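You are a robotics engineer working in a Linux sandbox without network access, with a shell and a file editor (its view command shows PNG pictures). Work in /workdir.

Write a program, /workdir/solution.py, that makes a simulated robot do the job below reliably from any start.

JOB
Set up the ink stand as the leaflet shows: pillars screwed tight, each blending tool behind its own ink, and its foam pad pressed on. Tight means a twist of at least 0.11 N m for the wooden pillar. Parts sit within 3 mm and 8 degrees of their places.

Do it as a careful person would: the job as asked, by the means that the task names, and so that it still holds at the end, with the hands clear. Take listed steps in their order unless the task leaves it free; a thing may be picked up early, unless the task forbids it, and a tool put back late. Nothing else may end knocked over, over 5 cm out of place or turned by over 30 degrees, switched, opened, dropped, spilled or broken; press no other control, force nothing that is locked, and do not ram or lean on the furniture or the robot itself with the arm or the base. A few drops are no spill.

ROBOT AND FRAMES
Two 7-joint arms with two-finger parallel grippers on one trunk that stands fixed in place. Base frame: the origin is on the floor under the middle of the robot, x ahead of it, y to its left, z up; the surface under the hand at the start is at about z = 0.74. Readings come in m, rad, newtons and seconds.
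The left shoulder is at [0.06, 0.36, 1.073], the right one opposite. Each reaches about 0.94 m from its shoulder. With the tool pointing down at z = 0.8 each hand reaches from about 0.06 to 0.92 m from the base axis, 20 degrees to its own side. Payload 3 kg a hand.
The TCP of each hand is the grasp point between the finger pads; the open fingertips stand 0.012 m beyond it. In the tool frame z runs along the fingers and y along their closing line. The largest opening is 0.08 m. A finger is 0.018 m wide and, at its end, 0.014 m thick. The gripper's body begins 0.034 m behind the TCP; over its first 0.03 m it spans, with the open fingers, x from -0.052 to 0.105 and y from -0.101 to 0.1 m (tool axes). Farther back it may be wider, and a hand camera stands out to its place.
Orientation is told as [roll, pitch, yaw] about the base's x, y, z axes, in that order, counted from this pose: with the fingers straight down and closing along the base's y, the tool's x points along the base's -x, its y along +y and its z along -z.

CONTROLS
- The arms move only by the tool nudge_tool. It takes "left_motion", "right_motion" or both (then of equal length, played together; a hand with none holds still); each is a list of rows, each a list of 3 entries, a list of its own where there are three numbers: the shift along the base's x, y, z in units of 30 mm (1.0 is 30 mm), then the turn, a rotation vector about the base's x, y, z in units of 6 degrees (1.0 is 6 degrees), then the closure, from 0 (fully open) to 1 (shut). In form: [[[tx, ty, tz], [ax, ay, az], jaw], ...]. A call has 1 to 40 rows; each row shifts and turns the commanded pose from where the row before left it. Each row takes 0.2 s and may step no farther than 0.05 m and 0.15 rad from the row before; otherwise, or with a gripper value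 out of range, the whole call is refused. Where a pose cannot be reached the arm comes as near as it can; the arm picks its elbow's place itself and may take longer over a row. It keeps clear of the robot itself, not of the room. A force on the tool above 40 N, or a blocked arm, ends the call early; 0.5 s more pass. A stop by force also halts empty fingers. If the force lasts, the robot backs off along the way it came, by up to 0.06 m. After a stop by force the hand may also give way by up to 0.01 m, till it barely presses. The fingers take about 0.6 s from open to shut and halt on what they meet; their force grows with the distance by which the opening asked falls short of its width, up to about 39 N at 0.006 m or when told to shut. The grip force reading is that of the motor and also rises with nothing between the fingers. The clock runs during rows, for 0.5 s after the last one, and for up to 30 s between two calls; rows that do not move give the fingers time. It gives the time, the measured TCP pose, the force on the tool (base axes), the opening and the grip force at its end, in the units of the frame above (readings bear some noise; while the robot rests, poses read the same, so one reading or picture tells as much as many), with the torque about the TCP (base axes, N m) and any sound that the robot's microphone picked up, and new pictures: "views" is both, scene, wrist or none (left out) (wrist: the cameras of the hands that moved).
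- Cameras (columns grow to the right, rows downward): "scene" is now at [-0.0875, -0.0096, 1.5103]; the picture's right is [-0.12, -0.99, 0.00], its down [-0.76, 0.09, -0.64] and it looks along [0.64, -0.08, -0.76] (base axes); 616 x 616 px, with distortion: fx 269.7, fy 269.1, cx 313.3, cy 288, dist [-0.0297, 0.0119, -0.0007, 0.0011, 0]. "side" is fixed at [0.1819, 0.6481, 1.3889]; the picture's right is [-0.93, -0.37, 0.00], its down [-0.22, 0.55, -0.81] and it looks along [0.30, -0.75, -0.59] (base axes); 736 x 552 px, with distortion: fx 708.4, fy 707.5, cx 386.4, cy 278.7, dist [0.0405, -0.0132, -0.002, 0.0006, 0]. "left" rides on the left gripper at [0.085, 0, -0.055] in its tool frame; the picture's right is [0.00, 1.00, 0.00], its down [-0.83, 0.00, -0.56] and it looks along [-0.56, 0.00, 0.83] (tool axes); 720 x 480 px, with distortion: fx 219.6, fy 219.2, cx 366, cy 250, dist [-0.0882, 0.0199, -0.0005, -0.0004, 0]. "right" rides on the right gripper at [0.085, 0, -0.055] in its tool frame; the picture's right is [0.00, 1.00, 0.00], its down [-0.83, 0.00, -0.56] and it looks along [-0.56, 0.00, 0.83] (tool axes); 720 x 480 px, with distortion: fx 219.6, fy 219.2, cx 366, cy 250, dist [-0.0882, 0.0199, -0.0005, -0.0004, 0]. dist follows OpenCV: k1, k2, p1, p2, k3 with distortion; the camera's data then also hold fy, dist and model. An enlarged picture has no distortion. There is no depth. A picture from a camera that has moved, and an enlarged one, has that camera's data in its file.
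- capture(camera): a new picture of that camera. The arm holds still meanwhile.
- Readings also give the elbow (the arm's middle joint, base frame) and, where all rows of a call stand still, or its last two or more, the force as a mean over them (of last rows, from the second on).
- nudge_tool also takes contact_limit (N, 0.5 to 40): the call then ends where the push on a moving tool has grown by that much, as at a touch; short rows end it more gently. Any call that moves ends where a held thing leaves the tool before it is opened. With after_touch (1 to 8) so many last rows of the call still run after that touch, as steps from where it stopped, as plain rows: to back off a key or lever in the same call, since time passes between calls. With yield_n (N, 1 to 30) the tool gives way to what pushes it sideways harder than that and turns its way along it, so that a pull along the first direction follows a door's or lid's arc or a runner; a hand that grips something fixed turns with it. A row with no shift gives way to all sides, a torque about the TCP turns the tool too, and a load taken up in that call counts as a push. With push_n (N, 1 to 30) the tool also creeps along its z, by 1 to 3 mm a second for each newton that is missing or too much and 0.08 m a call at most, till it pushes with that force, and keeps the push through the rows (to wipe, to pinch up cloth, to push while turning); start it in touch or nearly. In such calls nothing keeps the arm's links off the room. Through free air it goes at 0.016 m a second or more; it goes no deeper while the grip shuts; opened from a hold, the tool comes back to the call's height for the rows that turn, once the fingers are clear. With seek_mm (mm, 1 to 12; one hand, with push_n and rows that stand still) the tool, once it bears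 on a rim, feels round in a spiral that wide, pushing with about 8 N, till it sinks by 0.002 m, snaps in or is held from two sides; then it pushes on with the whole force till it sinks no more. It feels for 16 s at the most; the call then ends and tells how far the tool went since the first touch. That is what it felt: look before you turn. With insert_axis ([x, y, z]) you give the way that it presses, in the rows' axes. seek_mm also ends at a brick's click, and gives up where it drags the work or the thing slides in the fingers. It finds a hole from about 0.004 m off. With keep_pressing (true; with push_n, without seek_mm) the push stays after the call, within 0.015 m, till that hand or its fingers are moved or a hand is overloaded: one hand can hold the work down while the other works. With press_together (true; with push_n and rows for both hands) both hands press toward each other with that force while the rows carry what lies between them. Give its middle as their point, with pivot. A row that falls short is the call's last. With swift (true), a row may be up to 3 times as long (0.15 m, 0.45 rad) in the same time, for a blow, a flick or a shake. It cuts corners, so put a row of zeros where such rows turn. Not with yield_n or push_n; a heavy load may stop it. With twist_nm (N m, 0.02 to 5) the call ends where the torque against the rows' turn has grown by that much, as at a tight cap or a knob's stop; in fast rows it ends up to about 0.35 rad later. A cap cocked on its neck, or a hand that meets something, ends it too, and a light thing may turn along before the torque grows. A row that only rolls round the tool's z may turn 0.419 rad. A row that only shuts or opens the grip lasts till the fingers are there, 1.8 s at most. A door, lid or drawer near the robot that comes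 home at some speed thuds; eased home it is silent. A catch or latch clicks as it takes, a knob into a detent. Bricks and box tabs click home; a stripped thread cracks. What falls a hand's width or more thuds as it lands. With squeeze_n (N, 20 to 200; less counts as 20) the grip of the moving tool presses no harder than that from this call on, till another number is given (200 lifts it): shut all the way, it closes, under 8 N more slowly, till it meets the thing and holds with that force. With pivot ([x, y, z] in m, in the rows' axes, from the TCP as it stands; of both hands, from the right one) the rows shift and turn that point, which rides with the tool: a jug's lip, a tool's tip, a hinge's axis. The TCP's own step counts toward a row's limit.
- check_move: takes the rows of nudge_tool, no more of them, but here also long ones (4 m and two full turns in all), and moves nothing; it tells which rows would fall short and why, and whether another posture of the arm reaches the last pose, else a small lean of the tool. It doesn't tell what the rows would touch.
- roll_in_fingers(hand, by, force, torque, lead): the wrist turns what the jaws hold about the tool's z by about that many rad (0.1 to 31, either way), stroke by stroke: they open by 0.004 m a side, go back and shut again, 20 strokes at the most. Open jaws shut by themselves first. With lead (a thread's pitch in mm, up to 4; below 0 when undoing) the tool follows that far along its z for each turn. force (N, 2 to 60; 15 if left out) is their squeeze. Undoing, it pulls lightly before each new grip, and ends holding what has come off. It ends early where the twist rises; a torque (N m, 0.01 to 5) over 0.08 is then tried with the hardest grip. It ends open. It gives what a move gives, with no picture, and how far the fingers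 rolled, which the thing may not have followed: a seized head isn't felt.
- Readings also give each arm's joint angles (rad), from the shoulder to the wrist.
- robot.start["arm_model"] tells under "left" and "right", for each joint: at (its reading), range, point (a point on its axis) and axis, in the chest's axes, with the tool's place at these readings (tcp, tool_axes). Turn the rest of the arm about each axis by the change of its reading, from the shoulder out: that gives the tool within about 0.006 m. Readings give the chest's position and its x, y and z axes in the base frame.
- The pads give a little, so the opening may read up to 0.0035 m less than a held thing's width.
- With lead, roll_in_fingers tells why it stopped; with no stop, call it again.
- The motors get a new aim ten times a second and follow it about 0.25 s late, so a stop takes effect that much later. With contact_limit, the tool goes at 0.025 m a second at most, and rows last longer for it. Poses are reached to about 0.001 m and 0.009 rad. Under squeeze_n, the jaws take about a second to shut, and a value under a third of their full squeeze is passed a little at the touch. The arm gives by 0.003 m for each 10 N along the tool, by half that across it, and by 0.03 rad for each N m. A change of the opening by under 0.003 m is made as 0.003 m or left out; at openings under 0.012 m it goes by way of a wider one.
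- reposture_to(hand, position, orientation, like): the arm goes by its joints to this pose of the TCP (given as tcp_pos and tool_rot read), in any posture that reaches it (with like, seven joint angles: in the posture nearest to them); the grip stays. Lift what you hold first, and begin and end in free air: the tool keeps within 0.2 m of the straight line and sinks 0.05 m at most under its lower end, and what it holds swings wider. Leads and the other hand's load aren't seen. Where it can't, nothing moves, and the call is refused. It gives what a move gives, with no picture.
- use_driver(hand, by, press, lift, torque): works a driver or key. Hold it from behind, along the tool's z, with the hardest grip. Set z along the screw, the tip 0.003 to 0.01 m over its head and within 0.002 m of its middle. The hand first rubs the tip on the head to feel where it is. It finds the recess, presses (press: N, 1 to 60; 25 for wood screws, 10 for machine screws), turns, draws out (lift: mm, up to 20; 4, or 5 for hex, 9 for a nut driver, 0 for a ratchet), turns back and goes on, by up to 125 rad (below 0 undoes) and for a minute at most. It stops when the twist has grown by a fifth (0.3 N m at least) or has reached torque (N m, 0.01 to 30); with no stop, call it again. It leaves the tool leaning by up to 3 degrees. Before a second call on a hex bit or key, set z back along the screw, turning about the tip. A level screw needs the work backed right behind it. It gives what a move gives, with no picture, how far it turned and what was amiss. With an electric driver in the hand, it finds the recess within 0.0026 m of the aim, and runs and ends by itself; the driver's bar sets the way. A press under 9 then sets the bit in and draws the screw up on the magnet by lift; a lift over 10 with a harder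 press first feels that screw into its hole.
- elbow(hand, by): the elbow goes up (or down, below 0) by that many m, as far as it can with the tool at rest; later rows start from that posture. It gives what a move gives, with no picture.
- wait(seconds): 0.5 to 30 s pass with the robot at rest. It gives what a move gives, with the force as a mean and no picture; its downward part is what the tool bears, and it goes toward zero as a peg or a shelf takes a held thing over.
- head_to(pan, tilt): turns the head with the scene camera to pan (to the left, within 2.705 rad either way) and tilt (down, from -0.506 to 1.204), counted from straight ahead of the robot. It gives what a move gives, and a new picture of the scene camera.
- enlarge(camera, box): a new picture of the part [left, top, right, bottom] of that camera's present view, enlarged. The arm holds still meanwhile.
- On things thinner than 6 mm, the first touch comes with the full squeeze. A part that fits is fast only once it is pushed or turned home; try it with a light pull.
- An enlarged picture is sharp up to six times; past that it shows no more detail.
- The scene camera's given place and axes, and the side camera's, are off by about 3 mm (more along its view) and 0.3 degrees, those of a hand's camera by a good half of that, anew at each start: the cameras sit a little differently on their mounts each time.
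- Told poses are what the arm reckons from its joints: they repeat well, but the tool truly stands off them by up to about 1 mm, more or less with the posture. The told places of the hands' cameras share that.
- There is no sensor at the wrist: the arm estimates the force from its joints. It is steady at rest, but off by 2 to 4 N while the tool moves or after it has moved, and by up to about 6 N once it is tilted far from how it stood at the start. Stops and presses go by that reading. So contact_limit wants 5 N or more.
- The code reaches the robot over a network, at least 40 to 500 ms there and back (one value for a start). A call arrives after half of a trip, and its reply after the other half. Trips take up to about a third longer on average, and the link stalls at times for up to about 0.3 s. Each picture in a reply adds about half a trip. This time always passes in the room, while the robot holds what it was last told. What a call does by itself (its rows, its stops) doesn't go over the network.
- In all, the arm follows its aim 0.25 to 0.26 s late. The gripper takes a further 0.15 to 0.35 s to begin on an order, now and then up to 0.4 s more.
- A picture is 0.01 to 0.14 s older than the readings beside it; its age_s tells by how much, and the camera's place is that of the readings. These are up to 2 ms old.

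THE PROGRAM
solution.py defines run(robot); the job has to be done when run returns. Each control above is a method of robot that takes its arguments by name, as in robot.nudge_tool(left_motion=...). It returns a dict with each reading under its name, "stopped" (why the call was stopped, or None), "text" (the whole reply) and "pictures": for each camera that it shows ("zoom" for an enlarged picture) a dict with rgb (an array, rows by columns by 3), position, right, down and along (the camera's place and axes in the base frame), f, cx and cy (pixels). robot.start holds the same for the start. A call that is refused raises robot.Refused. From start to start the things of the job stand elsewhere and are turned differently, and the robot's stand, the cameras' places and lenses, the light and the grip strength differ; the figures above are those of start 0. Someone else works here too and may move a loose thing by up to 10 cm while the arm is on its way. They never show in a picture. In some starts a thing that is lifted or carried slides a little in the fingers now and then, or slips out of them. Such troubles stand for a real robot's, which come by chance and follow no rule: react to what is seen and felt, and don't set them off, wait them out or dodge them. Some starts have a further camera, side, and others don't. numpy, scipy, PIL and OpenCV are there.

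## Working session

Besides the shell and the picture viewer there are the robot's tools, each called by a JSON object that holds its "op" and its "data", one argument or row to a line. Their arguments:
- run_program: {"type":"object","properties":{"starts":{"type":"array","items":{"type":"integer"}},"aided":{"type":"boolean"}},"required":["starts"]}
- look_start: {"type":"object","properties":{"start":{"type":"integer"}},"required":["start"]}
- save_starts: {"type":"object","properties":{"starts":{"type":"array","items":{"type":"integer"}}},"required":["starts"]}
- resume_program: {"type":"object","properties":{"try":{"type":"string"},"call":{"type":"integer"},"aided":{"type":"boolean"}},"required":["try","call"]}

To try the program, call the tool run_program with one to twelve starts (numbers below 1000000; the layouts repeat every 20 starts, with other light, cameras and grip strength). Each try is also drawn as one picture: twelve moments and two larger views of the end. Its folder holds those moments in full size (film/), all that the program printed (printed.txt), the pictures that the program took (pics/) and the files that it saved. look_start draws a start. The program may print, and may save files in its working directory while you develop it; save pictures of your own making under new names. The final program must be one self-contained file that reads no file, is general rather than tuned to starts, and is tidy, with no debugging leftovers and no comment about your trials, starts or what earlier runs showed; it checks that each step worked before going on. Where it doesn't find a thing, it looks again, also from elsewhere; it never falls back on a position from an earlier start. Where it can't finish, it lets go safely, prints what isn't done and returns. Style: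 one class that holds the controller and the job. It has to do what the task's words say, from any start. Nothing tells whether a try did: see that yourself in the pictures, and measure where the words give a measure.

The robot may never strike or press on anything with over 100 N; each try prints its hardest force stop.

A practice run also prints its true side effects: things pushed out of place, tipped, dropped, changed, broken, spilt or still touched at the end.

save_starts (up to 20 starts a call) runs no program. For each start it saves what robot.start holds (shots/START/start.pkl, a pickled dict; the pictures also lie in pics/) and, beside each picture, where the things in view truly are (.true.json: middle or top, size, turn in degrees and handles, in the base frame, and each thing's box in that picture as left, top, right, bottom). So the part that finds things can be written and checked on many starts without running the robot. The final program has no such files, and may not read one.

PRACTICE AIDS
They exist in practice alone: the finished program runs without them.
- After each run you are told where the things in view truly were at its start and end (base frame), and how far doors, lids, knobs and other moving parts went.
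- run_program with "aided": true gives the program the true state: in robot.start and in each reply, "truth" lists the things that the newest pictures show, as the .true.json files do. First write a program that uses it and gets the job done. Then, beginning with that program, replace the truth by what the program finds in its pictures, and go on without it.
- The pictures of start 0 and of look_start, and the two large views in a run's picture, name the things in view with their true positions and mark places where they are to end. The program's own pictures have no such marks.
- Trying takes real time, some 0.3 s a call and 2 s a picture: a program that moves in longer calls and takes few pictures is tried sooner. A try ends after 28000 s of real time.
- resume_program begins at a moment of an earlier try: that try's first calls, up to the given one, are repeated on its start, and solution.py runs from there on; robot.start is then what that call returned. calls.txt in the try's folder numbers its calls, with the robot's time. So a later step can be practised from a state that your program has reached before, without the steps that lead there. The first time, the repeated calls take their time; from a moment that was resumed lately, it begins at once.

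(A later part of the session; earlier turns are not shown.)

```bash
cd /workdir && wc -l src/* && cat src/p1_head.py src/p2_geom.py
```

```text
  116 src/p1_head.py
  120 src/p2_geom.py
  198 src/p3_vision.py
  264 src/p4_find.py
  152 src/p4b_hand.py
  646 src/p5_job.py
   88 src/p6_dev.py
 1584 total
"""Sets up the ink stand as its leaflet shows, with two arms and their cameras.

Poses are 4 x 4 matrices in the base frame, lengths are metres and angles radians.
Things are found by fitting the edges of their known shapes to enlarged pictures.
"""
import contextlib
import functools
import itertools
from types import SimpleNamespace

import cv2
import numpy as np
from numpy.linalg import inv as inverse
from scipy.spatial.transform import Rotation

HANDS = ("left", "right")
SIDE = {"left": 1.0, "right": -1.0}
UP = np.array([0.0, 0.0, 1.0])
TABLE_Z = 0.74

# The kit, in the frame of the base plate: middle of its top, x from the pockets to the studs.
TABLE_LEVEL, BOARD_LEVEL, RACK_LEVEL, LEAFLET_LEVEL = -0.028, -0.018, 0.044, 0.102
STUD_X, STUD_Y, STUD_HEIGHT = 0.030, 0.128, 0.012
POCKET_X, POCKET_HALF, POCKET_DEPTH = -0.032, 0.01675, 0.007
PLACES_Y = (0.088, 0.044, 0.0, -0.044, -0.088)
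PILLAR_LENGTH, PIN_LENGTH = 0.066, 0.015
RAIL_THICKNESS = 0.008
HEAD_HEIGHT, HANDLE_LENGTH = 0.015, 0.052
PAD_HEIGHT = 0.011
DRAWING_SCALE = 0.3135


def box(x0, x1, y0, y1, z0, z1):
    low, high = np.array([x0, y0, z0]), np.array([x1, y1, z1])
    return "box", (low + high) / 2, np.abs(high - low) / 2


def cylinder(radius, z0, z1, x=0.0, y=0.0):
    return "cylinder", np.array([x, y, (z0 + z1) / 2]), np.array([radius, radius, (z1 - z0) / 2])


SOLIDS = {
    "plate": [box(-0.06, 0.06, -0.146, 0.146, BOARD_LEVEL, 0)]
    + [cylinder(0.003, 0, STUD_HEIGHT, STUD_X, y) for y in (-STUD_Y, STUD_Y)],
    "leaflet": [box(-0.1485, 0.1485, -0.21, 0.21, -0.02, 0)],
    "drawing": [],
    "board": [box(-0.13, 0.17, -0.37, 0.37, TABLE_LEVEL, BOARD_LEVEL), box(-0.6, 0.8, -1, 1, -0.1, TABLE_LEVEL)]
    + [box(0.103, 0.157, y - 0.008, y + 0.008, BOARD_LEVEL, -0.003) for y in (-0.06, 0.06)]
    + [box(0.034 * i, 0.068 * i, 0.122 * j, 0.155 * j, BOARD_LEVEL, -0.004) for i in (-1, 1) for j in (-1, 1)],
    "rack": [box(-0.057, 0.057, -0.077, 0.077, BOARD_LEVEL - RACK_LEVEL, 0)],
    "pillar": [cylinder(0.012, -0.0325, 0.0325), cylinder(0.0028, 0.0325, 0.0325 + PIN_LENGTH)],
    "rail": [box(-0.02, 0.02, -0.142, 0.142, -0.004, 0.004)],
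    "cube": [box(-0.0158, 0.0158, -0.0158, 0.0158, -0.0098, 0.0098)],
    "tool": [cylinder(0.015, -0.0075, 0.0075), cylinder(0.0075, -0.0075 - HANDLE_LENGTH, -0.0075)],
    "pad": [cylinder(0.0147, -0.0055, 0.0047)],
}

# Edges to look for. The last figure is 1 where the inside is the brighter side, -1 where it is
# the darker one and 0 where any change of colour will do.
#   rect: x, y, z, half x, half y     ring: x, y, z, radius
#   flanks: z0, z1, radius            corners: z0, z1, half side
EDGES = {
    "plate": [("rect", 0, 0, 0, 0.06, 0.146, 1)]
    + [("rect", POCKET_X, y, 0, POCKET_HALF, POCKET_HALF, -1) for y in PLACES_Y],
    "leaflet": [("rect", 0, 0, 0, 0.1485, 0.21, 1)],
    "drawing": [("rect", 0, 0, 0, 0.06 * DRAWING_SCALE, 0.146 * DRAWING_SCALE, -1)]
    + [("ring", x * DRAWING_SCALE, y * DRAWING_SCALE, 0, 0.016 * DRAWING_SCALE, 0)
       for x in (STUD_X, POCKET_X) for y in PLACES_Y],
    "rack": [("rect", 0, 0, 0, 0.057, 0.077, 1)],
    "pillar": [("flanks", -0.031, 0.031, 0.012, 0), ("ring", 0, 0, -0.0325, 0.012, 0),
               ("ring", 0, 0, 0.0325, 0.012, 0), ("flanks", 0.0335, 0.0435, 0.0028, 0)],
    "rail": [("rect", 0, 0, 0.004, 0.02, 0.142, 0)]
    + [("ring", 0, y, 0.004, 0.008, -1) for y in PLACES_Y]
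    + [("ring", 0, y, 0.004, 0.0033, -1) for y in (-STUD_Y, STUD_Y)],
    "cube": [("ring", 0, 0, 0.01, 0.0124, 1), ("ring", 0, 0, 0.01, 0.0113, -1),
             ("rect", 0, 0, 0.01, 0.0135, 0.0135, 0), ("rect", 0, 0, 0.0097, 0.0157, 0.0157, 0),
             ("rect", 0, 0, 0.001, 0.016, 0.016, -1), ("rect", 0, 0, -0.0097, 0.0158, 0.0158, 0),
             ("corners", -0.009, 0.009, 0.0157, 0)],
    "tool": [("ring", 0, 0, 0.0075, 0.0146, 0), ("ring", 0, 0, -0.0075, 0.015, 0),
             ("flanks", -0.007, 0.006, 0.015, 0), ("flanks", -0.029, -0.022, 0.0059, -1),
             ("flanks", -0.049, -0.042, 0.0077, -1)],
    "pad": [("ring", 0, 0, 0.0047, 0.0148, 0), ("ring", 0, 0, -0.0005, 0.015, 0),
            ("ring", 0, 0, -0.0055, 0.015, 0), ("flanks", -0.005, 0.004, 0.015, 0)],
}

# Lines on the surfaces along which a thing shows each of its colours.
PAINTS = {
    "plate": {"white": [("rect", 0.025, 0, 0, 0.025, 0.11, 0)]},
    "leaflet": {"white": [("rect", 0, 0, 0, 0.14, 0.2, 0)]},
    "drawing": {},
    "rack": {"wood": [("rect", 0, 0, 0, 0.05, 0.07, 0)]},
    "pillar": {"wood": [("ring", 0, 0, z, 0.012, 0) for z in (-0.02, 0, 0.02)] + [("ring", 0, 0, 0.0325, 0.008, 0)],
               "brass": [("ring", 0, 0, z, 0.0028, 0) for z in (0.037, 0.04, 0.042, 0.044)]
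               + [("ring", 0, 0, 0.0475, 0.001, 0)]},
    "rail": {"white": [("rect", 0, 0, 0.004, 0.014, 0.115, 0)]},
    "cube": {"ink": [("ring", 0, 0, 0.01, 0.007, 0), ("rect", 0, 0, 0.0055, 0.016, 0.016, 0)],
             "white": [("rect", 0, 0, -0.0055, 0.016, 0.016, 0), ("ring", 0, 0, -0.01, 0.01, 0)]},
    "tool": {"ink": [("ring", 0, 0, z, 0.015, 0) for z in (-0.003, 0.001)],
             "black": [("ring", 0, 0, 0.0075, 0.009, 0), ("ring", 0, 0, -0.045, 0.0075, 0)]},
    "pad": {"ink": [("ring", 0, 0, 0.0047, 0.011, 0), ("ring", 0, 0, 0.002, 0.015, 0)],
            "foam": [("ring", 0, 0, 0.0047, 0.012, 0)],
            "grey": [("ring", 0, 0, -0.0055, 0.009, 0)]},
}

# The ranges of hue, saturation and brightness that a colour keeps in any light.
INKS = {"red": (-10, 13), "brown": (17, 31), "yellow": (39, 56), "green": (66, 150), "blue": (205, 250)}
SHADES = {"white": [(-60, 300), (0, 0.22), (60, 300)], "black": [(-60, 300), (0, 0.25), (0, 90)],
          "grey": [(-60, 300), (0, 0.25), (60, 230)], "wood": [(28, 44), (0.25, 0.62), (80, 300)],
          "brass": [(33, 52), (0.45, 1), (80, 300)], "ink": [(-60, 300), (0.22, 1), (15, 300)],
          "foam": [(-60, 300), (0.3, 1), (70, 300)]}

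# How each kind of thing may lie: its tilt, and the turn after which it looks the same again.
USUAL_RESTS = {"rail": [(0, np.pi)], "cube": [(0, np.pi / 2)], "tool": [(0, 0)], "pad": [(0, 0)],
               "pillar": [(0, 0), (np.pi / 2, 2 * np.pi)]}
OTHER_RESTS = {"cube": [(np.pi / 2, 2 * np.pi), (np.pi, np.pi / 2)], "tool": [(1.42, 2 * np.pi), (np.pi, 0)],
               "pad": [(np.pi / 2, 2 * np.pi), (np.pi, 0)]}


# ---------------------------------------------------------------- geometry

def frame(rotation=None, position=(0, 0, 0)):
    pose = np.eye(4)
    if rotation is not None:
        pose[:3, :3] = rotation
    pose[:3, 3] = position
    return pose


def spin(x=0.0, y=0.0, z=0.0):
    """The rotation matrix of a rotation vector."""
    return cv2.Rodrigues(np.array([x, y, z], float))[0]


def shift(x=0.0, y=0.0, z=0.0):
    return frame(None, (x, y, z))


def apply(pose, points):
    return np.asarray(points, float) @ pose[:3, :3].T + pose[:3, 3]


def unit(vector):
    return vector / np.maximum(np.linalg.norm(vector, axis=-1, keepdims=True), 1e-12)


def wrap(angle):
    return (angle + np.pi) % (2 * np.pi) - np.pi


def heading(vector):
    return float(np.arctan2(vector[1], vector[0]))


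def swing(start, end):
    """The rotation vector of the shortest turn from one direction to another."""
    axis = np.cross(start, end)
    return unit(axis) * np.arctan2(np.linalg.norm(axis), np.dot(start, end))


def tilt_of(pose):
    return float(np.arccos(np.clip(pose[2, 2], -1, 1)))


def levelled(pose):
    """The pose without its tilt, where that is too small to be more than an error of measuring."""
    return stepped(pose, np.r_[0, 0, 0, swing(pose[:3, 2], UP)]) if tilt_of(pose) < 0.07 else pose


def difference(pose, other):
    """The shift and the rotation vector that lead from other to pose."""
    turn = Rotation.from_matrix(pose[:3, :3] @ inverse(other[:3, :3])).as_rotvec()
    return np.r_[pose[:3, 3] - other[:3, 3], turn]


def stepped(pose, step):
    return frame(spin(*step[3:]) @ pose[:3, :3], pose[:3, 3] + step[:3])


def apart(pose, other):
    return float(np.linalg.norm(pose[:3, 3] - other[:3, 3]))


def placed(solids, pose):
    """Solids as (shape, transform into the solid's own frame, half sizes)."""
    return [(shape, inverse(pose @ shift(*middle)), half) for shape, middle, half in solids]


def corners_of(solids):
    signs = np.array(list(itertools.product((-1, 1), repeat=3)))
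    return np.concatenate([middle + signs * half for _, middle, half in solids])


def skin(solids):
    """Points all over the surfaces of the solids, closer together on the small ones."""
    points = []
    for shape, middle, half in solids:
        spacing = np.clip(0.4 * np.median(half), 0.005, 0.02)
        ticks = [np.linspace(-1, 1, int(np.ceil(2 * h / spacing)) + 1) for h in half]
        grid = np.stack(np.meshgrid(*ticks), -1).reshape(-1, 3)
        grid = grid[np.abs(grid).max(1) == 1]
        if shape == "cylinder":
            grid[:, :2] = unit(grid[:, :2]) * np.abs(grid[:, :2]).max(1, keepdims=True)
        points.append(middle + grid * half)
    return np.concatenate(points)


def distance_to(solids, points):
    """How far each point is from the nearest of the placed solids; below zero inside one."""
    nearest = np.full(len(points), np.inf)
    for shape, into, half in solids:
        local = np.abs(apply(into, points))
        if shape == "box":
            out = local - half
        else:
            out = np.c_[np.hypot(local[:, 0], local[:, 1]), local[:, 2]] - half[1:]
        outside = np.sqrt((np.maximum(out, 0) ** 2).sum(1))
        nearest = np.minimum(nearest, outside + np.minimum(out.max(1), 0))
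    return nearest


def hidden(solids, points, eye, margin):
    """Which points have one of the placed solids, grown by margin, between them and the eye."""
    covered = np.zeros(len(points), bool)
    for shape, into, half in solids:
        start = apply(into, points)
        way = apply(into, eye) - start + 1e-12
        ends = np.stack([(-half - margin - start) / way, (half + margin - start) / way])
        enter, leave = ends.min(0), ends.max(0)
        if shape == "cylinder":
            a = (way[:, :2] ** 2).sum(1)
            b = (way[:, :2] * start[:, :2]).sum(1)
            c = (start[:, :2] ** 2).sum(1) - (half[0] + margin) ** 2
            root = np.sqrt(np.maximum(b * b - a * c, 0))
            enter[:, 0], leave[:, 0] = (-b - root) / a, (-b + root) / a
        covered |= np.maximum(enter.max(1), 0) < np.minimum(leave.min(1), 1)
    return covered
```

```bash
cd /workdir && cat src/p3_vision.py src/p4_find.py
```

```text
# ---------------------------------------------------------------- pictures

def camera_pose(picture):
    axes = np.column_stack([picture["right"], picture["down"], picture["along"]])
    return frame(Rotation.from_matrix(axes).as_matrix(), picture["position"])


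def make_view(picture, pose, gains=(1, 1, 1), screens=()):
    """An undistorted picture with its camera; screens are the solids that may hide things in it."""
    image = picture["rgb"].astype(np.float32) * np.float32(gains)
    image *= np.clip(130 / (np.percentile(image[::4, ::4].max(-1), 75) + 1), 1, 2.5)
    return SimpleNamespace(pose=pose, f=picture["f"], middle=np.array([picture["cx"], picture["cy"]]),
                           image=image, blurred={}, maps={}, screens=list(screens))


def behind(view, solids):
    """The same view, in which whatever lies well behind the solids counts as hidden."""
    cores = [(shape, into, half - 0.0012) for shape, into, half in solids]
    return SimpleNamespace(**{**vars(view), "screens": view.screens + cores})


def project(view, points):
    local = apply(inverse(view.pose), points)
    return view.f * local[..., :2] / np.maximum(local[..., 2:], 1e-3) + view.middle


def on_level(view, pixels, z):
    """Where the rays through the pixels meet the level z."""
    flat = (np.asarray(pixels, float) - view.middle) / view.f
    rays = np.concatenate([flat, np.ones_like(flat[..., :1])], -1) @ view.pose[:3, :3].T
    return view.pose[:3, 3] + rays * (z - view.pose[2, 3]) / np.minimum(rays[..., 2:], -1e-6)


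def inside(view, pixels, border=2):
    rows, columns = view.image.shape[:2]
    return ((pixels >= border) & (pixels <= [columns - 1 - border, rows - 1 - border])).all(-1)


def sample(image, pixels):
    spots = np.float32(pixels).reshape(len(pixels), -1, 2)
    values = cv2.remap(image, spots, None, cv2.INTER_LINEAR, borderMode=cv2.BORDER_REPLICATE)
    return values.reshape(np.shape(pixels)[:-1] + image.shape[2:])


def smoothed(view, sigma):
    level = int(np.clip(np.round(2 * np.log2(sigma / 0.7)), 0, 8))
    if level not in view.blurred:
        view.blurred[level] = cv2.GaussianBlur(view.image, (0, 0), 0.7 * 2 ** (level / 2))
    return view.blurred[level]


def edge_samples(edge, eye, spacing):
    """Points on one edge of a shape, with the edge's direction and the outward one at each."""
    name, *size, _ = edge
    if name == "ring":
        x, y, z, radius = size
        angles = np.linspace(0, 2 * np.pi, max(10, int(2 * np.pi * radius / spacing)), endpoint=False)
        outward = np.c_[np.cos(angles), np.sin(angles), 0 * angles]
        return [x, y, z] + radius * outward, outward[:, [1, 0, 2]] * [-1, 1, 0], outward
    lines = []
    if name == "rect":
        x, y, z, half_x, half_y = size
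        for way in (-1, 1):
            lines.append(([x + way * half_x, y, z], [0, 1, 0], half_y - 0.002, [way, 0, 0]))
            lines.append(([x, y + way * half_y, z], [1, 0, 0], half_x - 0.002, [0, way, 0]))
    else:
        z0, z1, radius = size
        for way in (-1, 1):
            angle = heading(eye) + way * np.arccos(min(1, radius / (np.hypot(eye[0], eye[1]) + 1e-9)))
            out = np.array([np.cos(angle), np.sin(angle), 0])
            out = np.sign(out) if name == "corners" else out
            if np.hypot(eye[0], eye[1]) > 2 * radius:
                lines.append((radius * out + UP * (z0 + z1) / 2, UP, (z1 - z0) / 2, out))
    rows = [np.zeros((0, 9))]
    for middle, along, half, out in lines:
        steps = np.linspace(-half, half, max(3, int(2 * half / spacing) + 1))[:, None]
        rows.append(np.r_[middle, along, out] + steps * np.r_[along, np.zeros(6)])
    return np.hsplit(np.concatenate(rows), 3)


def outline(kind, pose, view, screened=True):
    """The edge points of a thing that the view shows."""
    eye = apply(inverse(pose), view.pose[:3, 3])
    spacing = {"leaflet": 0.01, "plate": 0.003, "rail": 0.003}.get(kind, 0.002)
    parts = [edge_samples(edge, eye, spacing) for edge in EDGES[kind]]
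    index = np.concatenate([np.full(len(part[0]), k) for k, part in enumerate(parts)])
    local, along, outward = (np.concatenate(column) for column in zip(*parts))
    points = apply(pose, local)
    pixels = project(view, points)
    tangent = unit(project(view, apply(pose, local + 1e-4 * along)) - pixels)
    normal = tangent[:, ::-1] * [1, -1]
    out = project(view, apply(pose, local + 1e-4 * outward)) - pixels
    normal *= np.where((normal * out).sum(1) < 0, -1, 1)[:, None]
    shown = ~hidden(placed(SOLIDS[kind], np.eye(4)), local, eye, -0.0002)
    whole = int(shown.sum())
    if screened:
        shown &= inside(view, pixels) & ~hidden(view.screens, points, view.pose[:3, 3], 0.0005)
    sign = np.array([edge[-1] for edge in EDGES[kind]])[index]
    return SimpleNamespace(points=points[shown], pixels=pixels[shown], normal=normal[shown],
                           sign=sign[shown], index=index[shown], whole=whole)


def contrast(change, level, sign):
    """How strongly a change of colour, from the inside outward, speaks for an edge of that sign."""
    third = np.full(3, 1 / 3, np.float32)
    grey = change @ third
    strength = np.where(sign == 0, np.sqrt(np.abs(3 * (change ** 2 @ third) - 2 * grey ** 2)), -sign * grey)
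    return np.maximum(strength, 0) / (level @ third + 40)


def find_edges(kind, pose, view, reach):
    """Looks across a thing's outline, up to reach to either side, for the edges in the picture."""
    found = outline(kind, pose, view)
    if len(found.points) < 6:
        return None
    local = apply(inverse(view.pose), found.points)
    found.scale = local[:, 2] / view.f
    step = np.maximum(reach / found.scale / 10, 0.3)
    blur = max(0.7, 0.8 * float(np.median(step)))
    across = np.arange(-12, 13)[None, :, None, None] * (step[:, None] * found.normal)[:, None, None]
    along = np.arange(-2, 3)[None, None, :, None] * 1.5 * blur * (found.normal[:, ::-1] * [1, -1])[:, None, None]
    profile = sample(smoothed(view, blur), found.pixels[:, None, None] + across + along).mean(2)
    slope = (profile[:, 2:] - profile[:, :-2]) * (np.hypot(blur, 1.0) / step)[:, None, None]
    strength = contrast(slope, profile[:, 1:-1], found.sign[:, None])
    left, middle, right = strength[:, :-2], strength[:, 1:-1], strength[:, 2:]
    merit = np.where((middle >= left) & (middle > right), np.sqrt(np.minimum(middle, 0.25)), 0)
    best = (merit * np.exp(-0.5 * (np.arange(-10, 11) / 9) ** 2)).argmax(1)
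    left, middle, right, merit = (a[np.arange(len(best)), best] for a in (left, middle, right, merit))
    fraction = np.clip(0.5 * (right - left) / np.maximum(2 * middle - left - right, 1e-9), -0.5, 0.5)
    found.offset = (best - 10 + fraction) * step * found.scale
    found.trust = np.where(merit > 0, np.clip((middle - 0.015) / 0.05, 0, 1), 0)
    lean = -(found.normal * local[:, :2]).sum(1) / local[:, 2]
    found.direction = np.c_[found.normal, lean] @ view.pose[:3, :3].T
    found.noise = np.hypot(0.5 * found.scale, 0.00012)
    return found


def robust_step(jacobian, found, reach, drift, freedom):
    """The least-squares step that explains the edge offsets; outliers lose their weight."""
    offset, trust, noise = (np.concatenate([getattr(f, key) for f in found])
                            for key in ("offset", "trust", "noise"))
    stiffness = np.linalg.inv(freedom @ freedom.T)
    step = np.zeros(len(drift))
    for width in (0.6, 0.4, 0.25, 0.15):
        spread = np.maximum(width * reach, 1.5 * noise)
        weight = 0.2 * trust / (1 + ((offset - jacobian @ step) / spread) ** 2) ** 2 / spread ** 2
        step = np.linalg.solve((jacobian.T * weight) @ jacobian + stiffness,
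                               jacobian.T @ (weight * offset) - stiffness @ drift)
    return step


def motion_jacobian(found, centre):
    return np.c_[found.direction, np.cross(found.points - centre, found.direction)]


def agreement(found):
    """The share of an outline that lies on edges; an outline that is mostly hidden counts less."""
    if not found:
        return 0.0
    hits = sum((f.trust * np.exp(-0.5 * (f.offset / (3 * f.noise)) ** 2)).sum() for f in found)
    return float(hits / sum(max(len(f.points), min(40, 0.5 * f.whole)) for f in found))


def fit(kind, guess, views, freedom, reach=0.003, axes=np.eye(3)):
    """Fits a shape to the views. freedom is how far each of the six motions, along axes, may be off."""
    freedom = np.kron(np.eye(2), axes) @ np.diag(freedom)
    pose, found = guess, []
    for width in np.r_[reach, np.geomspace(reach, 0.0008, 4), 0.0008]:
        found = [f for f in (find_edges(kind, pose, view, width) for view in views) if f]
        if not found:
            break
        jacobian = np.concatenate([motion_jacobian(f, pose[:3, 3]) for f in found])
        pose = stepped(pose, robust_step(jacobian, found, width, difference(pose, guess), freedom))
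    return pose, agreement(found)


def fit_mount(plate, views):
    """Fits the plate and the error of a hand camera's mount together, from several sides."""
    told = [view.pose for view in views]
    freedom = np.diag([0.01, 0.01, 0.0005, 0.002, 0.002, 0.02] + [0.002] * 3 + [0.004] * 3)
    total, correction, found = np.zeros(12), np.eye(4), []
    for width in (0.005, 0.004, 0.003, 0.002, 0.0012, 0.001, 0.001):
        pairs = [(view, find_edges("plate", plate, view, width)) for view in views]
        found = [f for _, f in pairs if f]
        if not found:
            break
        jacobian = np.concatenate([
            np.c_[motion_jacobian(f, plate[:3, 3]),
                  -motion_jacobian(f, view.pose[:3, 3]) @ np.kron(np.eye(2), view.pose[:3, :3])]
            for view, f in pairs if f])
        step = robust_step(jacobian, found, width, total, freedom)
        total += step
        plate, correction = stepped(plate, step[:6]), correction @ stepped(np.eye(4), step[6:])
        for view, pose in zip(views, told):
            view.pose = pose @ correction
    return plate, correction, agreement(found)


# ---------------------------------------------------------------- finding things

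def paint_samples(kind, paint, pose, views):
    """The colours that the views show where a thing has that paint."""
    lines = [edge_samples(line, UP, 0.003) for line in PAINTS[kind][paint]]
    local = np.concatenate([line[0] for line in lines])
    body, points, colours = placed(SOLIDS[kind], np.eye(4)), apply(pose, local), [np.zeros((0, 3))]
    for view in views:
        towards = unit(apply(inverse(pose), view.pose[:3, 3]) - local)
        facing = distance_to(body, local + 0.001 * towards) - distance_to(body, local) > 0.0003
        pixels = project(view, points)
        shown = facing & inside(view, pixels) & ~hidden(view.screens, points, view.pose[:3, 3], 0.001)
        shown &= ~hidden(placed(SOLIDS[kind], pose), points, view.pose[:3, 3], -0.0002)
        if shown.any():
            colours.append(sample(smoothed(view, 0.7), pixels[shown]))
    return np.concatenate(colours)


def shade(colours):
    """Hue in degrees, saturation and brightness of a set of colours."""
    typical = np.float32(np.median(colours, 0))
    hue, saturation, brightness = cv2.cvtColor(typical[None, None], cv2.COLOR_RGB2HSV)[0, 0]
    return (hue + 60) % 360 - 60, saturation, brightness


def outside(value, limits):
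    return max(limits[0] - value, value - limits[1], 0)


def paint_match(kind, pose, views, skip=None):
    """How well the colours at a pose suit that kind of thing, from 0 to 1, and the hue of its ink."""
    misfit, ink = 0.0, None
    in_shadow = any(apart(view.pose, pose) < 0.19 for view in views)
    for paint in PAINTS[kind]:
        colours = paint_samples(kind, paint, pose, views)
        if len(colours) >= 4 and paint != skip:
            (hue, saturation, brightness), (hues, saturations, (darkest, brightest)) = shade(colours), SHADES[paint]
            misfit += (outside(hue, hues) / 6) ** 2 + (outside(saturation, saturations) / 0.1) ** 2
            misfit += (outside(brightness, (0 if in_shadow else darkest, brightest)) / 25) ** 2
            ink = hue if paint == "ink" else ink
    return float(np.exp(-0.5 * misfit)), ink


def edge_maps(view, step):
    """For 16 directions, how clearly any edge and a bright-to-dark one show within half a step."""
    spread = max(1, round(0.5 * step * view.f / (view.pose[2, 3] - TABLE_Z)))
    if spread not in view.maps:
        image = smoothed(view, 1.0)
        dx, dy = (cv2.Sobel(image, -1, *order, scale=0.35) for order in ((1, 0), (0, 1)))
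        disc = cv2.getStructuringElement(cv2.MORPH_ELLIPSE, (2 * spread + 1,) * 2)
        full = np.hypot(contrast(dx, image, 0), contrast(dy, image, 0)) + 1e-6
        maps = np.zeros((2, 16) + full.shape, np.uint8)
        for k in range(8):
            change = np.float32(np.cos(k * np.pi / 8)) * dx + np.float32(np.sin(k * np.pi / 8)) * dy
            strength = contrast(change, image, 0)
            clear = np.uint8(255 * np.clip((strength - 0.02) / 0.08, 0, 1) * np.minimum(strength / full, 1) ** 8)
            falls = change.sum(-1) < 0
            for slot, part in (((0, k), clear), ((1, k), clear * falls), ((1, k + 8), clear * ~falls)):
                maps[slot] = cv2.GaussianBlur(cv2.dilate(part, disc), (0, 0), 0.5 * spread)
            maps[0, k + 8] = maps[0, k]
        view.maps[spread] = maps
    return view.maps[spread]


def scan(kind, rotation, spots, view, step):
    """How well the outline of a thing, turned that way, lies on edges at each of the nearby spots."""
    middle = spots.mean(0)
    shape = outline(kind, frame(rotation, middle), view, screened=False)
    some = np.linspace(0, len(shape.points) - 1, min(70, len(shape.points))).astype(int)
    normal = shape.normal[some] * np.where(shape.sign[some] < 0, -1, 1)[:, None]
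    direction = np.round(np.arctan2(normal[:, 1], normal[:, 0]) * 8 / np.pi).astype(int) % 16
    local = np.float32(apply(inverse(view.pose), shape.points[some]).T)[:, None] \
        + np.float32(((spots - middle) @ view.pose[:3, :3]).T)[:, :, None]
    pixels = local[:2] * np.float32(view.f) / np.maximum(local[2], 0.01) + np.float32(view.middle + 0.5)[:, None, None]
    column, row = (np.clip(p, 0, size - 1).astype(int) for p, size in zip(pixels, view.image.shape[1::-1]))
    within = (np.abs(column - pixels[0]) < 1) & (np.abs(row - pixels[1]) < 1)
    return (edge_maps(view, step)[np.abs(shape.sign[some]), direction, row, column] * within).mean(1) / 255


def busy(view, spots, step):
    """Which spots have edges of every direction around them, as any small thing has."""
    if "busy" not in view.maps:
        size = round(0.06 * view.f / (view.pose[2, 3] - TABLE_Z))
        groups = edge_maps(view, step)[0, :8].reshape((4, 2) + view.image.shape[:2]).max(1)
        view.maps["busy"] = np.sort([cv2.blur(group, (size, size)) for group in groups], 0)[1]
    return sample(view.maps["busy"], project(view, spots)) > 4


def tiles(origin, x_range, y_range, step, count=36):
    """A grid of points on a rectangle, cut into square tiles."""
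    xs, ys = (np.arange(low, high + step, step) for low, high in (x_range, y_range))
    return [apply(origin, np.stack(np.meshgrid(x, y, [0]), -1).reshape(-1, 3))
            for x in np.array_split(xs, -(-len(xs) // count)) for y in np.array_split(ys, -(-len(ys) // count))]


def likely_poses(kind, stances, grid, views, step):
    """Tries a thing at each spot of the grid in each stance; yields poses with their views, the best first."""
    peaks = []
    for tile in grid:
        middle = tile.mean(0)
        showing = [view for view in views if inside(view, project(view, tile[::7])).mean() > 0.3]
        for view in sorted(showing, key=lambda v: np.linalg.norm(v.pose[:3, 3] - middle))[:2]:
            spots = tile[busy(view, tile + 0.015 * UP, step)]
            for stance in stances if len(spots) else ():
                scores = scan(kind, stance[:3, :3], spots + stance[:3, 3], view, step)
                while scores.max() > 0.3:
                    spot = spots[scores.argmax()]
                    peaks.append((scores.max(), shift(*spot) @ stance, view))
                    scores[np.linalg.norm(spots - spot, axis=1) < 8 * step] = 0
    chosen = np.zeros((0, 3))
    for _, pose, view in sorted(peaks, key=lambda peak: -peak[0])[:1000]:
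        crowd = (np.linalg.norm(chosen - pose[:3, 3], axis=1) < 8 * step).sum()
        if crowd < 3 and paint_match(kind, pose, [view], "brass")[0] > 0.2:
            chosen = np.r_[chosen, pose[None, :3, 3]]
            yield pose, view


def find_flat(kind, rotations, grid, step, view, axes=np.eye(3)):
    """The pose of a flat shape whose middle lies somewhere on the grid, and how well it fits."""
    guesses = likely_poses(kind, list(map(frame, rotations)), grid, [view], step)
    fits = [fit(kind, pose, [view], [2 * step, 2 * step, 0.001, 0.002, 0.002, 0.1], 1.2 * step, axes)
            for pose, _ in itertools.islice(guesses, 6)]
    return max(fits, key=lambda result: result[1], default=(None, 0.0))


def name_inks(hues, inks=tuple(INKS)):
    """Gives each of up to five hues an ink of its own; None where no ink is left that suits it."""
    def misfit(hue, ink):
        return 5.0 if hue is None else outside(hue, INKS[ink]) + 0.01 * abs(hue - np.mean(INKS[ink]))

    best = min(itertools.permutations(inks, len(hues)),
               key=lambda names: sum(min(m, 15) for m in map(misfit, hues, names)))
    return [ink if misfit(hue, ink) < 10 else None for hue, ink in zip(hues, best)]


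def read_order(leaflet, view):
    """The inks from left to right in the leaflet's drawing from above, or None."""
    rotations = [leaflet[:3, :3] @ spin(z=angle) for angle in (-0.06, 0, 0.06)]
    grid = tiles(leaflet, (-0.14, 0.14), (-0.19, 0.19), 0.002, 50)
    drawing, quality = find_flat("drawing", rotations, grid, 0.002, view, leaflet[:3, :3])
    if quality < 0.5:
        return None

    def colours(x, y):
        spots = [(x + dx, y + dy, 0) for dx in (-0.004, 0, 0.004) for dy in (-0.004, 0, 0.004)]
        return sample(view.image, project(view, apply(drawing, DRAWING_SCALE * np.array(spots))))

    grey = np.median(np.concatenate([colours(POCKET_X, y) for y in (-STUD_Y, STUD_Y)]), 0)
    pads, cubes = (name_inks([shade(colours(x, y) / grey)[0] for y in PLACES_Y]) for x in (STUD_X, POCKET_X))
    return pads if pads == cubes and None not in pads else None


def surface_under(solids, points):
    """The height of the topmost of the level solids at each point."""
    level = np.full(len(points), -np.inf)
    for solid in solids:
        pose = inverse(solid[1])
        if tilt_of(pose) < 0.1:
            over = distance_to([solid], np.c_[points[:, :2], np.full(len(points), pose[2, 3])]) < 0
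            level[over] = np.maximum(level[over], pose[2, 3] + solid[2][2])
    return level


def foot_depth(kind, rotation):
    return -(corners_of(SOLIDS[kind]) @ rotation[2]).min()


def unsunk(kind, pose, ground):
    """The pose, raised by as much as it seems to have sunk into the ground."""
    points = apply(pose, skin(SOLIDS[kind][:1]))
    depths = surface_under(ground, points) - points[:, 2]
    return shift(z=max(0, depths.max()) if depths.max() < (0.003 if kind == "cube" else 0.009) else 0) @ pose


def brassiness(pose, views):
    colours = paint_samples("pillar", "brass", pose, views)
    return np.mean((colours[:, 1] - colours[:, 2]) / (colours[:, 0] + 40)) if len(colours) >= 4 else 0.22


def judged(kind, guess, views, freedom, reach=0.004, axes=np.eye(3)):
    """A fitted thing with the hue of its ink and its merit: how well edges and colours agree."""
    pose, quality = fit(kind, guess, views, freedom, reach, axes)
    match, hue = paint_match(kind, pose, views)
    return SimpleNamespace(kind=kind, pose=pose, quality=quality, merit=quality * match, hue=hue, seat=None)


def best_of(first, others):
    for other in others:
        first = other if other.merit > first.merit + 0.05 else first
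    return first


def sighting(kind, guess, views):
    """Fits a loose thing in all six motions; where it fits poorly, also from other leans."""
    views = [view for view in views if inside(view, project(view, guess[:3, 3]), 5)]
    freedom = [0.006] * 3 + [{"rail": 0.02, "pad": 0.05, "tool": 0.05}.get(kind, 0.2)] * 3
    best = judged(kind, guess, views, freedom)
    if kind == "pillar" and tilt_of(best.pose) > 0.8:
        reverse = best.pose @ frame(spin(x=np.pi))
        if brassiness(reverse, views) > brassiness(best.pose, views):
            guess, best = reverse, judged(kind, reverse, views, freedom)
    if kind == "rail":
        slid = [best.pose @ shift(y=y) for y in PLACES_Y if y]
        best = best_of(best, (judged(kind, pose, views, freedom) for pose in slid))
    elif best.merit < 0.78 and best.quality > 0.3:
        leans = [np.array([0, 0, 0, 0.3 * np.cos(a), 0.3 * np.sin(a), 0]) for a in np.arange(5) * 0.4 * np.pi]
        best = best_of(best, (judged(kind, stepped(guess, lean), views, freedom) for lean in leans))
    return best


def triangulated(kind, pose, view, views):
    """The pose, slid along the view's line of sight to where the other views show the thing too."""
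    ray = view.pose[:3, 3] - pose[:3, 3]
    rises = np.linspace(-0.024, 0.024, 25)
    spots = pose[:3, 3] + rises[:, None] * ray / ray[2]
    scores = sum(scan(kind, pose[:3, :3], spots, other, 0.003) for other in views)
    return frame(pose[:3, :3], spots[np.argmax(scores - 6 * np.abs(rises))])


def sightings(kind, rests, region, ground, views, known, wanted):
    """Things of one kind that the views seem to show on the ground, beside the known ones."""
    step = 0.006 if kind == "rail" else 0.003
    turn = 2 * np.pi / {"rail": 72, "pillar": 35, "tool": 36}.get(kind, 24)
    grid = [np.c_[tile[:, :2], surface_under(ground, tile)] for tile in tiles(*region, step)]
    stances = []
    for tilt, period in rests:
        height = HEAD_HEIGHT / 2 if kind == "tool" and tilt == 0 else foot_depth(kind, spin(y=tilt))
        stances += [frame(spin(z=yaw) @ spin(y=tilt), height * UP) for yaw in np.arange(0, max(period, turn), turn)]
    seen, taken = [], [solid for thing in known for solid in placed(SOLIDS[thing.kind], thing.pose)]
    guesses = ((pose, view) for pose, view in likely_poses(kind, stances, grid, views, step)
               if distance_to(taken, pose[None, :3, 3])[0] > 0.002)
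    for pose, view in itertools.islice(guesses, 40):
        pose, quality = fit(kind, pose, [view], [0.004, 0.004, 0.003, 0.03, 0.03, 0.15], 1.3 * step)
        thing = sighting(kind, triangulated(kind, pose, view, views), views) if quality > 0.3 else None
        if thing and distance_to(taken, thing.pose[None, :3, 3])[0] > 0.002:
            seen.append(thing)
            if thing.merit > 0.84 and overlap(thing, taken, views) < 0.3:
                taken += placed(SOLIDS[kind], thing.pose)
                wanted -= 1
                if not wanted:
                    break
    return seen


def overlap(thing, solids, views):
    """The least share of a thing's outline that lies before or behind the solids in any view."""
    shares = []
    for view in views:
        shape, eye = outline(thing.kind, thing.pose, view), view.pose[:3, 3]
        if len(shape.points) > 0.4 * shape.whole:
            shares.append(hidden(solids, 2 * shape.points - eye, eye, 0.0015).mean())
    return min(shares, default=1.0)


def distinct(seen, views):
    """The best sightings, less those that only borrow the edges of a better one."""
    chosen, solids = [], []
    for thing in sorted(seen, key=lambda thing: 0.15 * (thing.kind == "pad") - thing.merit):
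        if thing.merit > 0.55 and overlap(thing, solids, views) < 0.3:
            chosen.append(thing)
            solids += placed(SOLIDS[thing.kind][:1], thing.pose)
    return chosen
```

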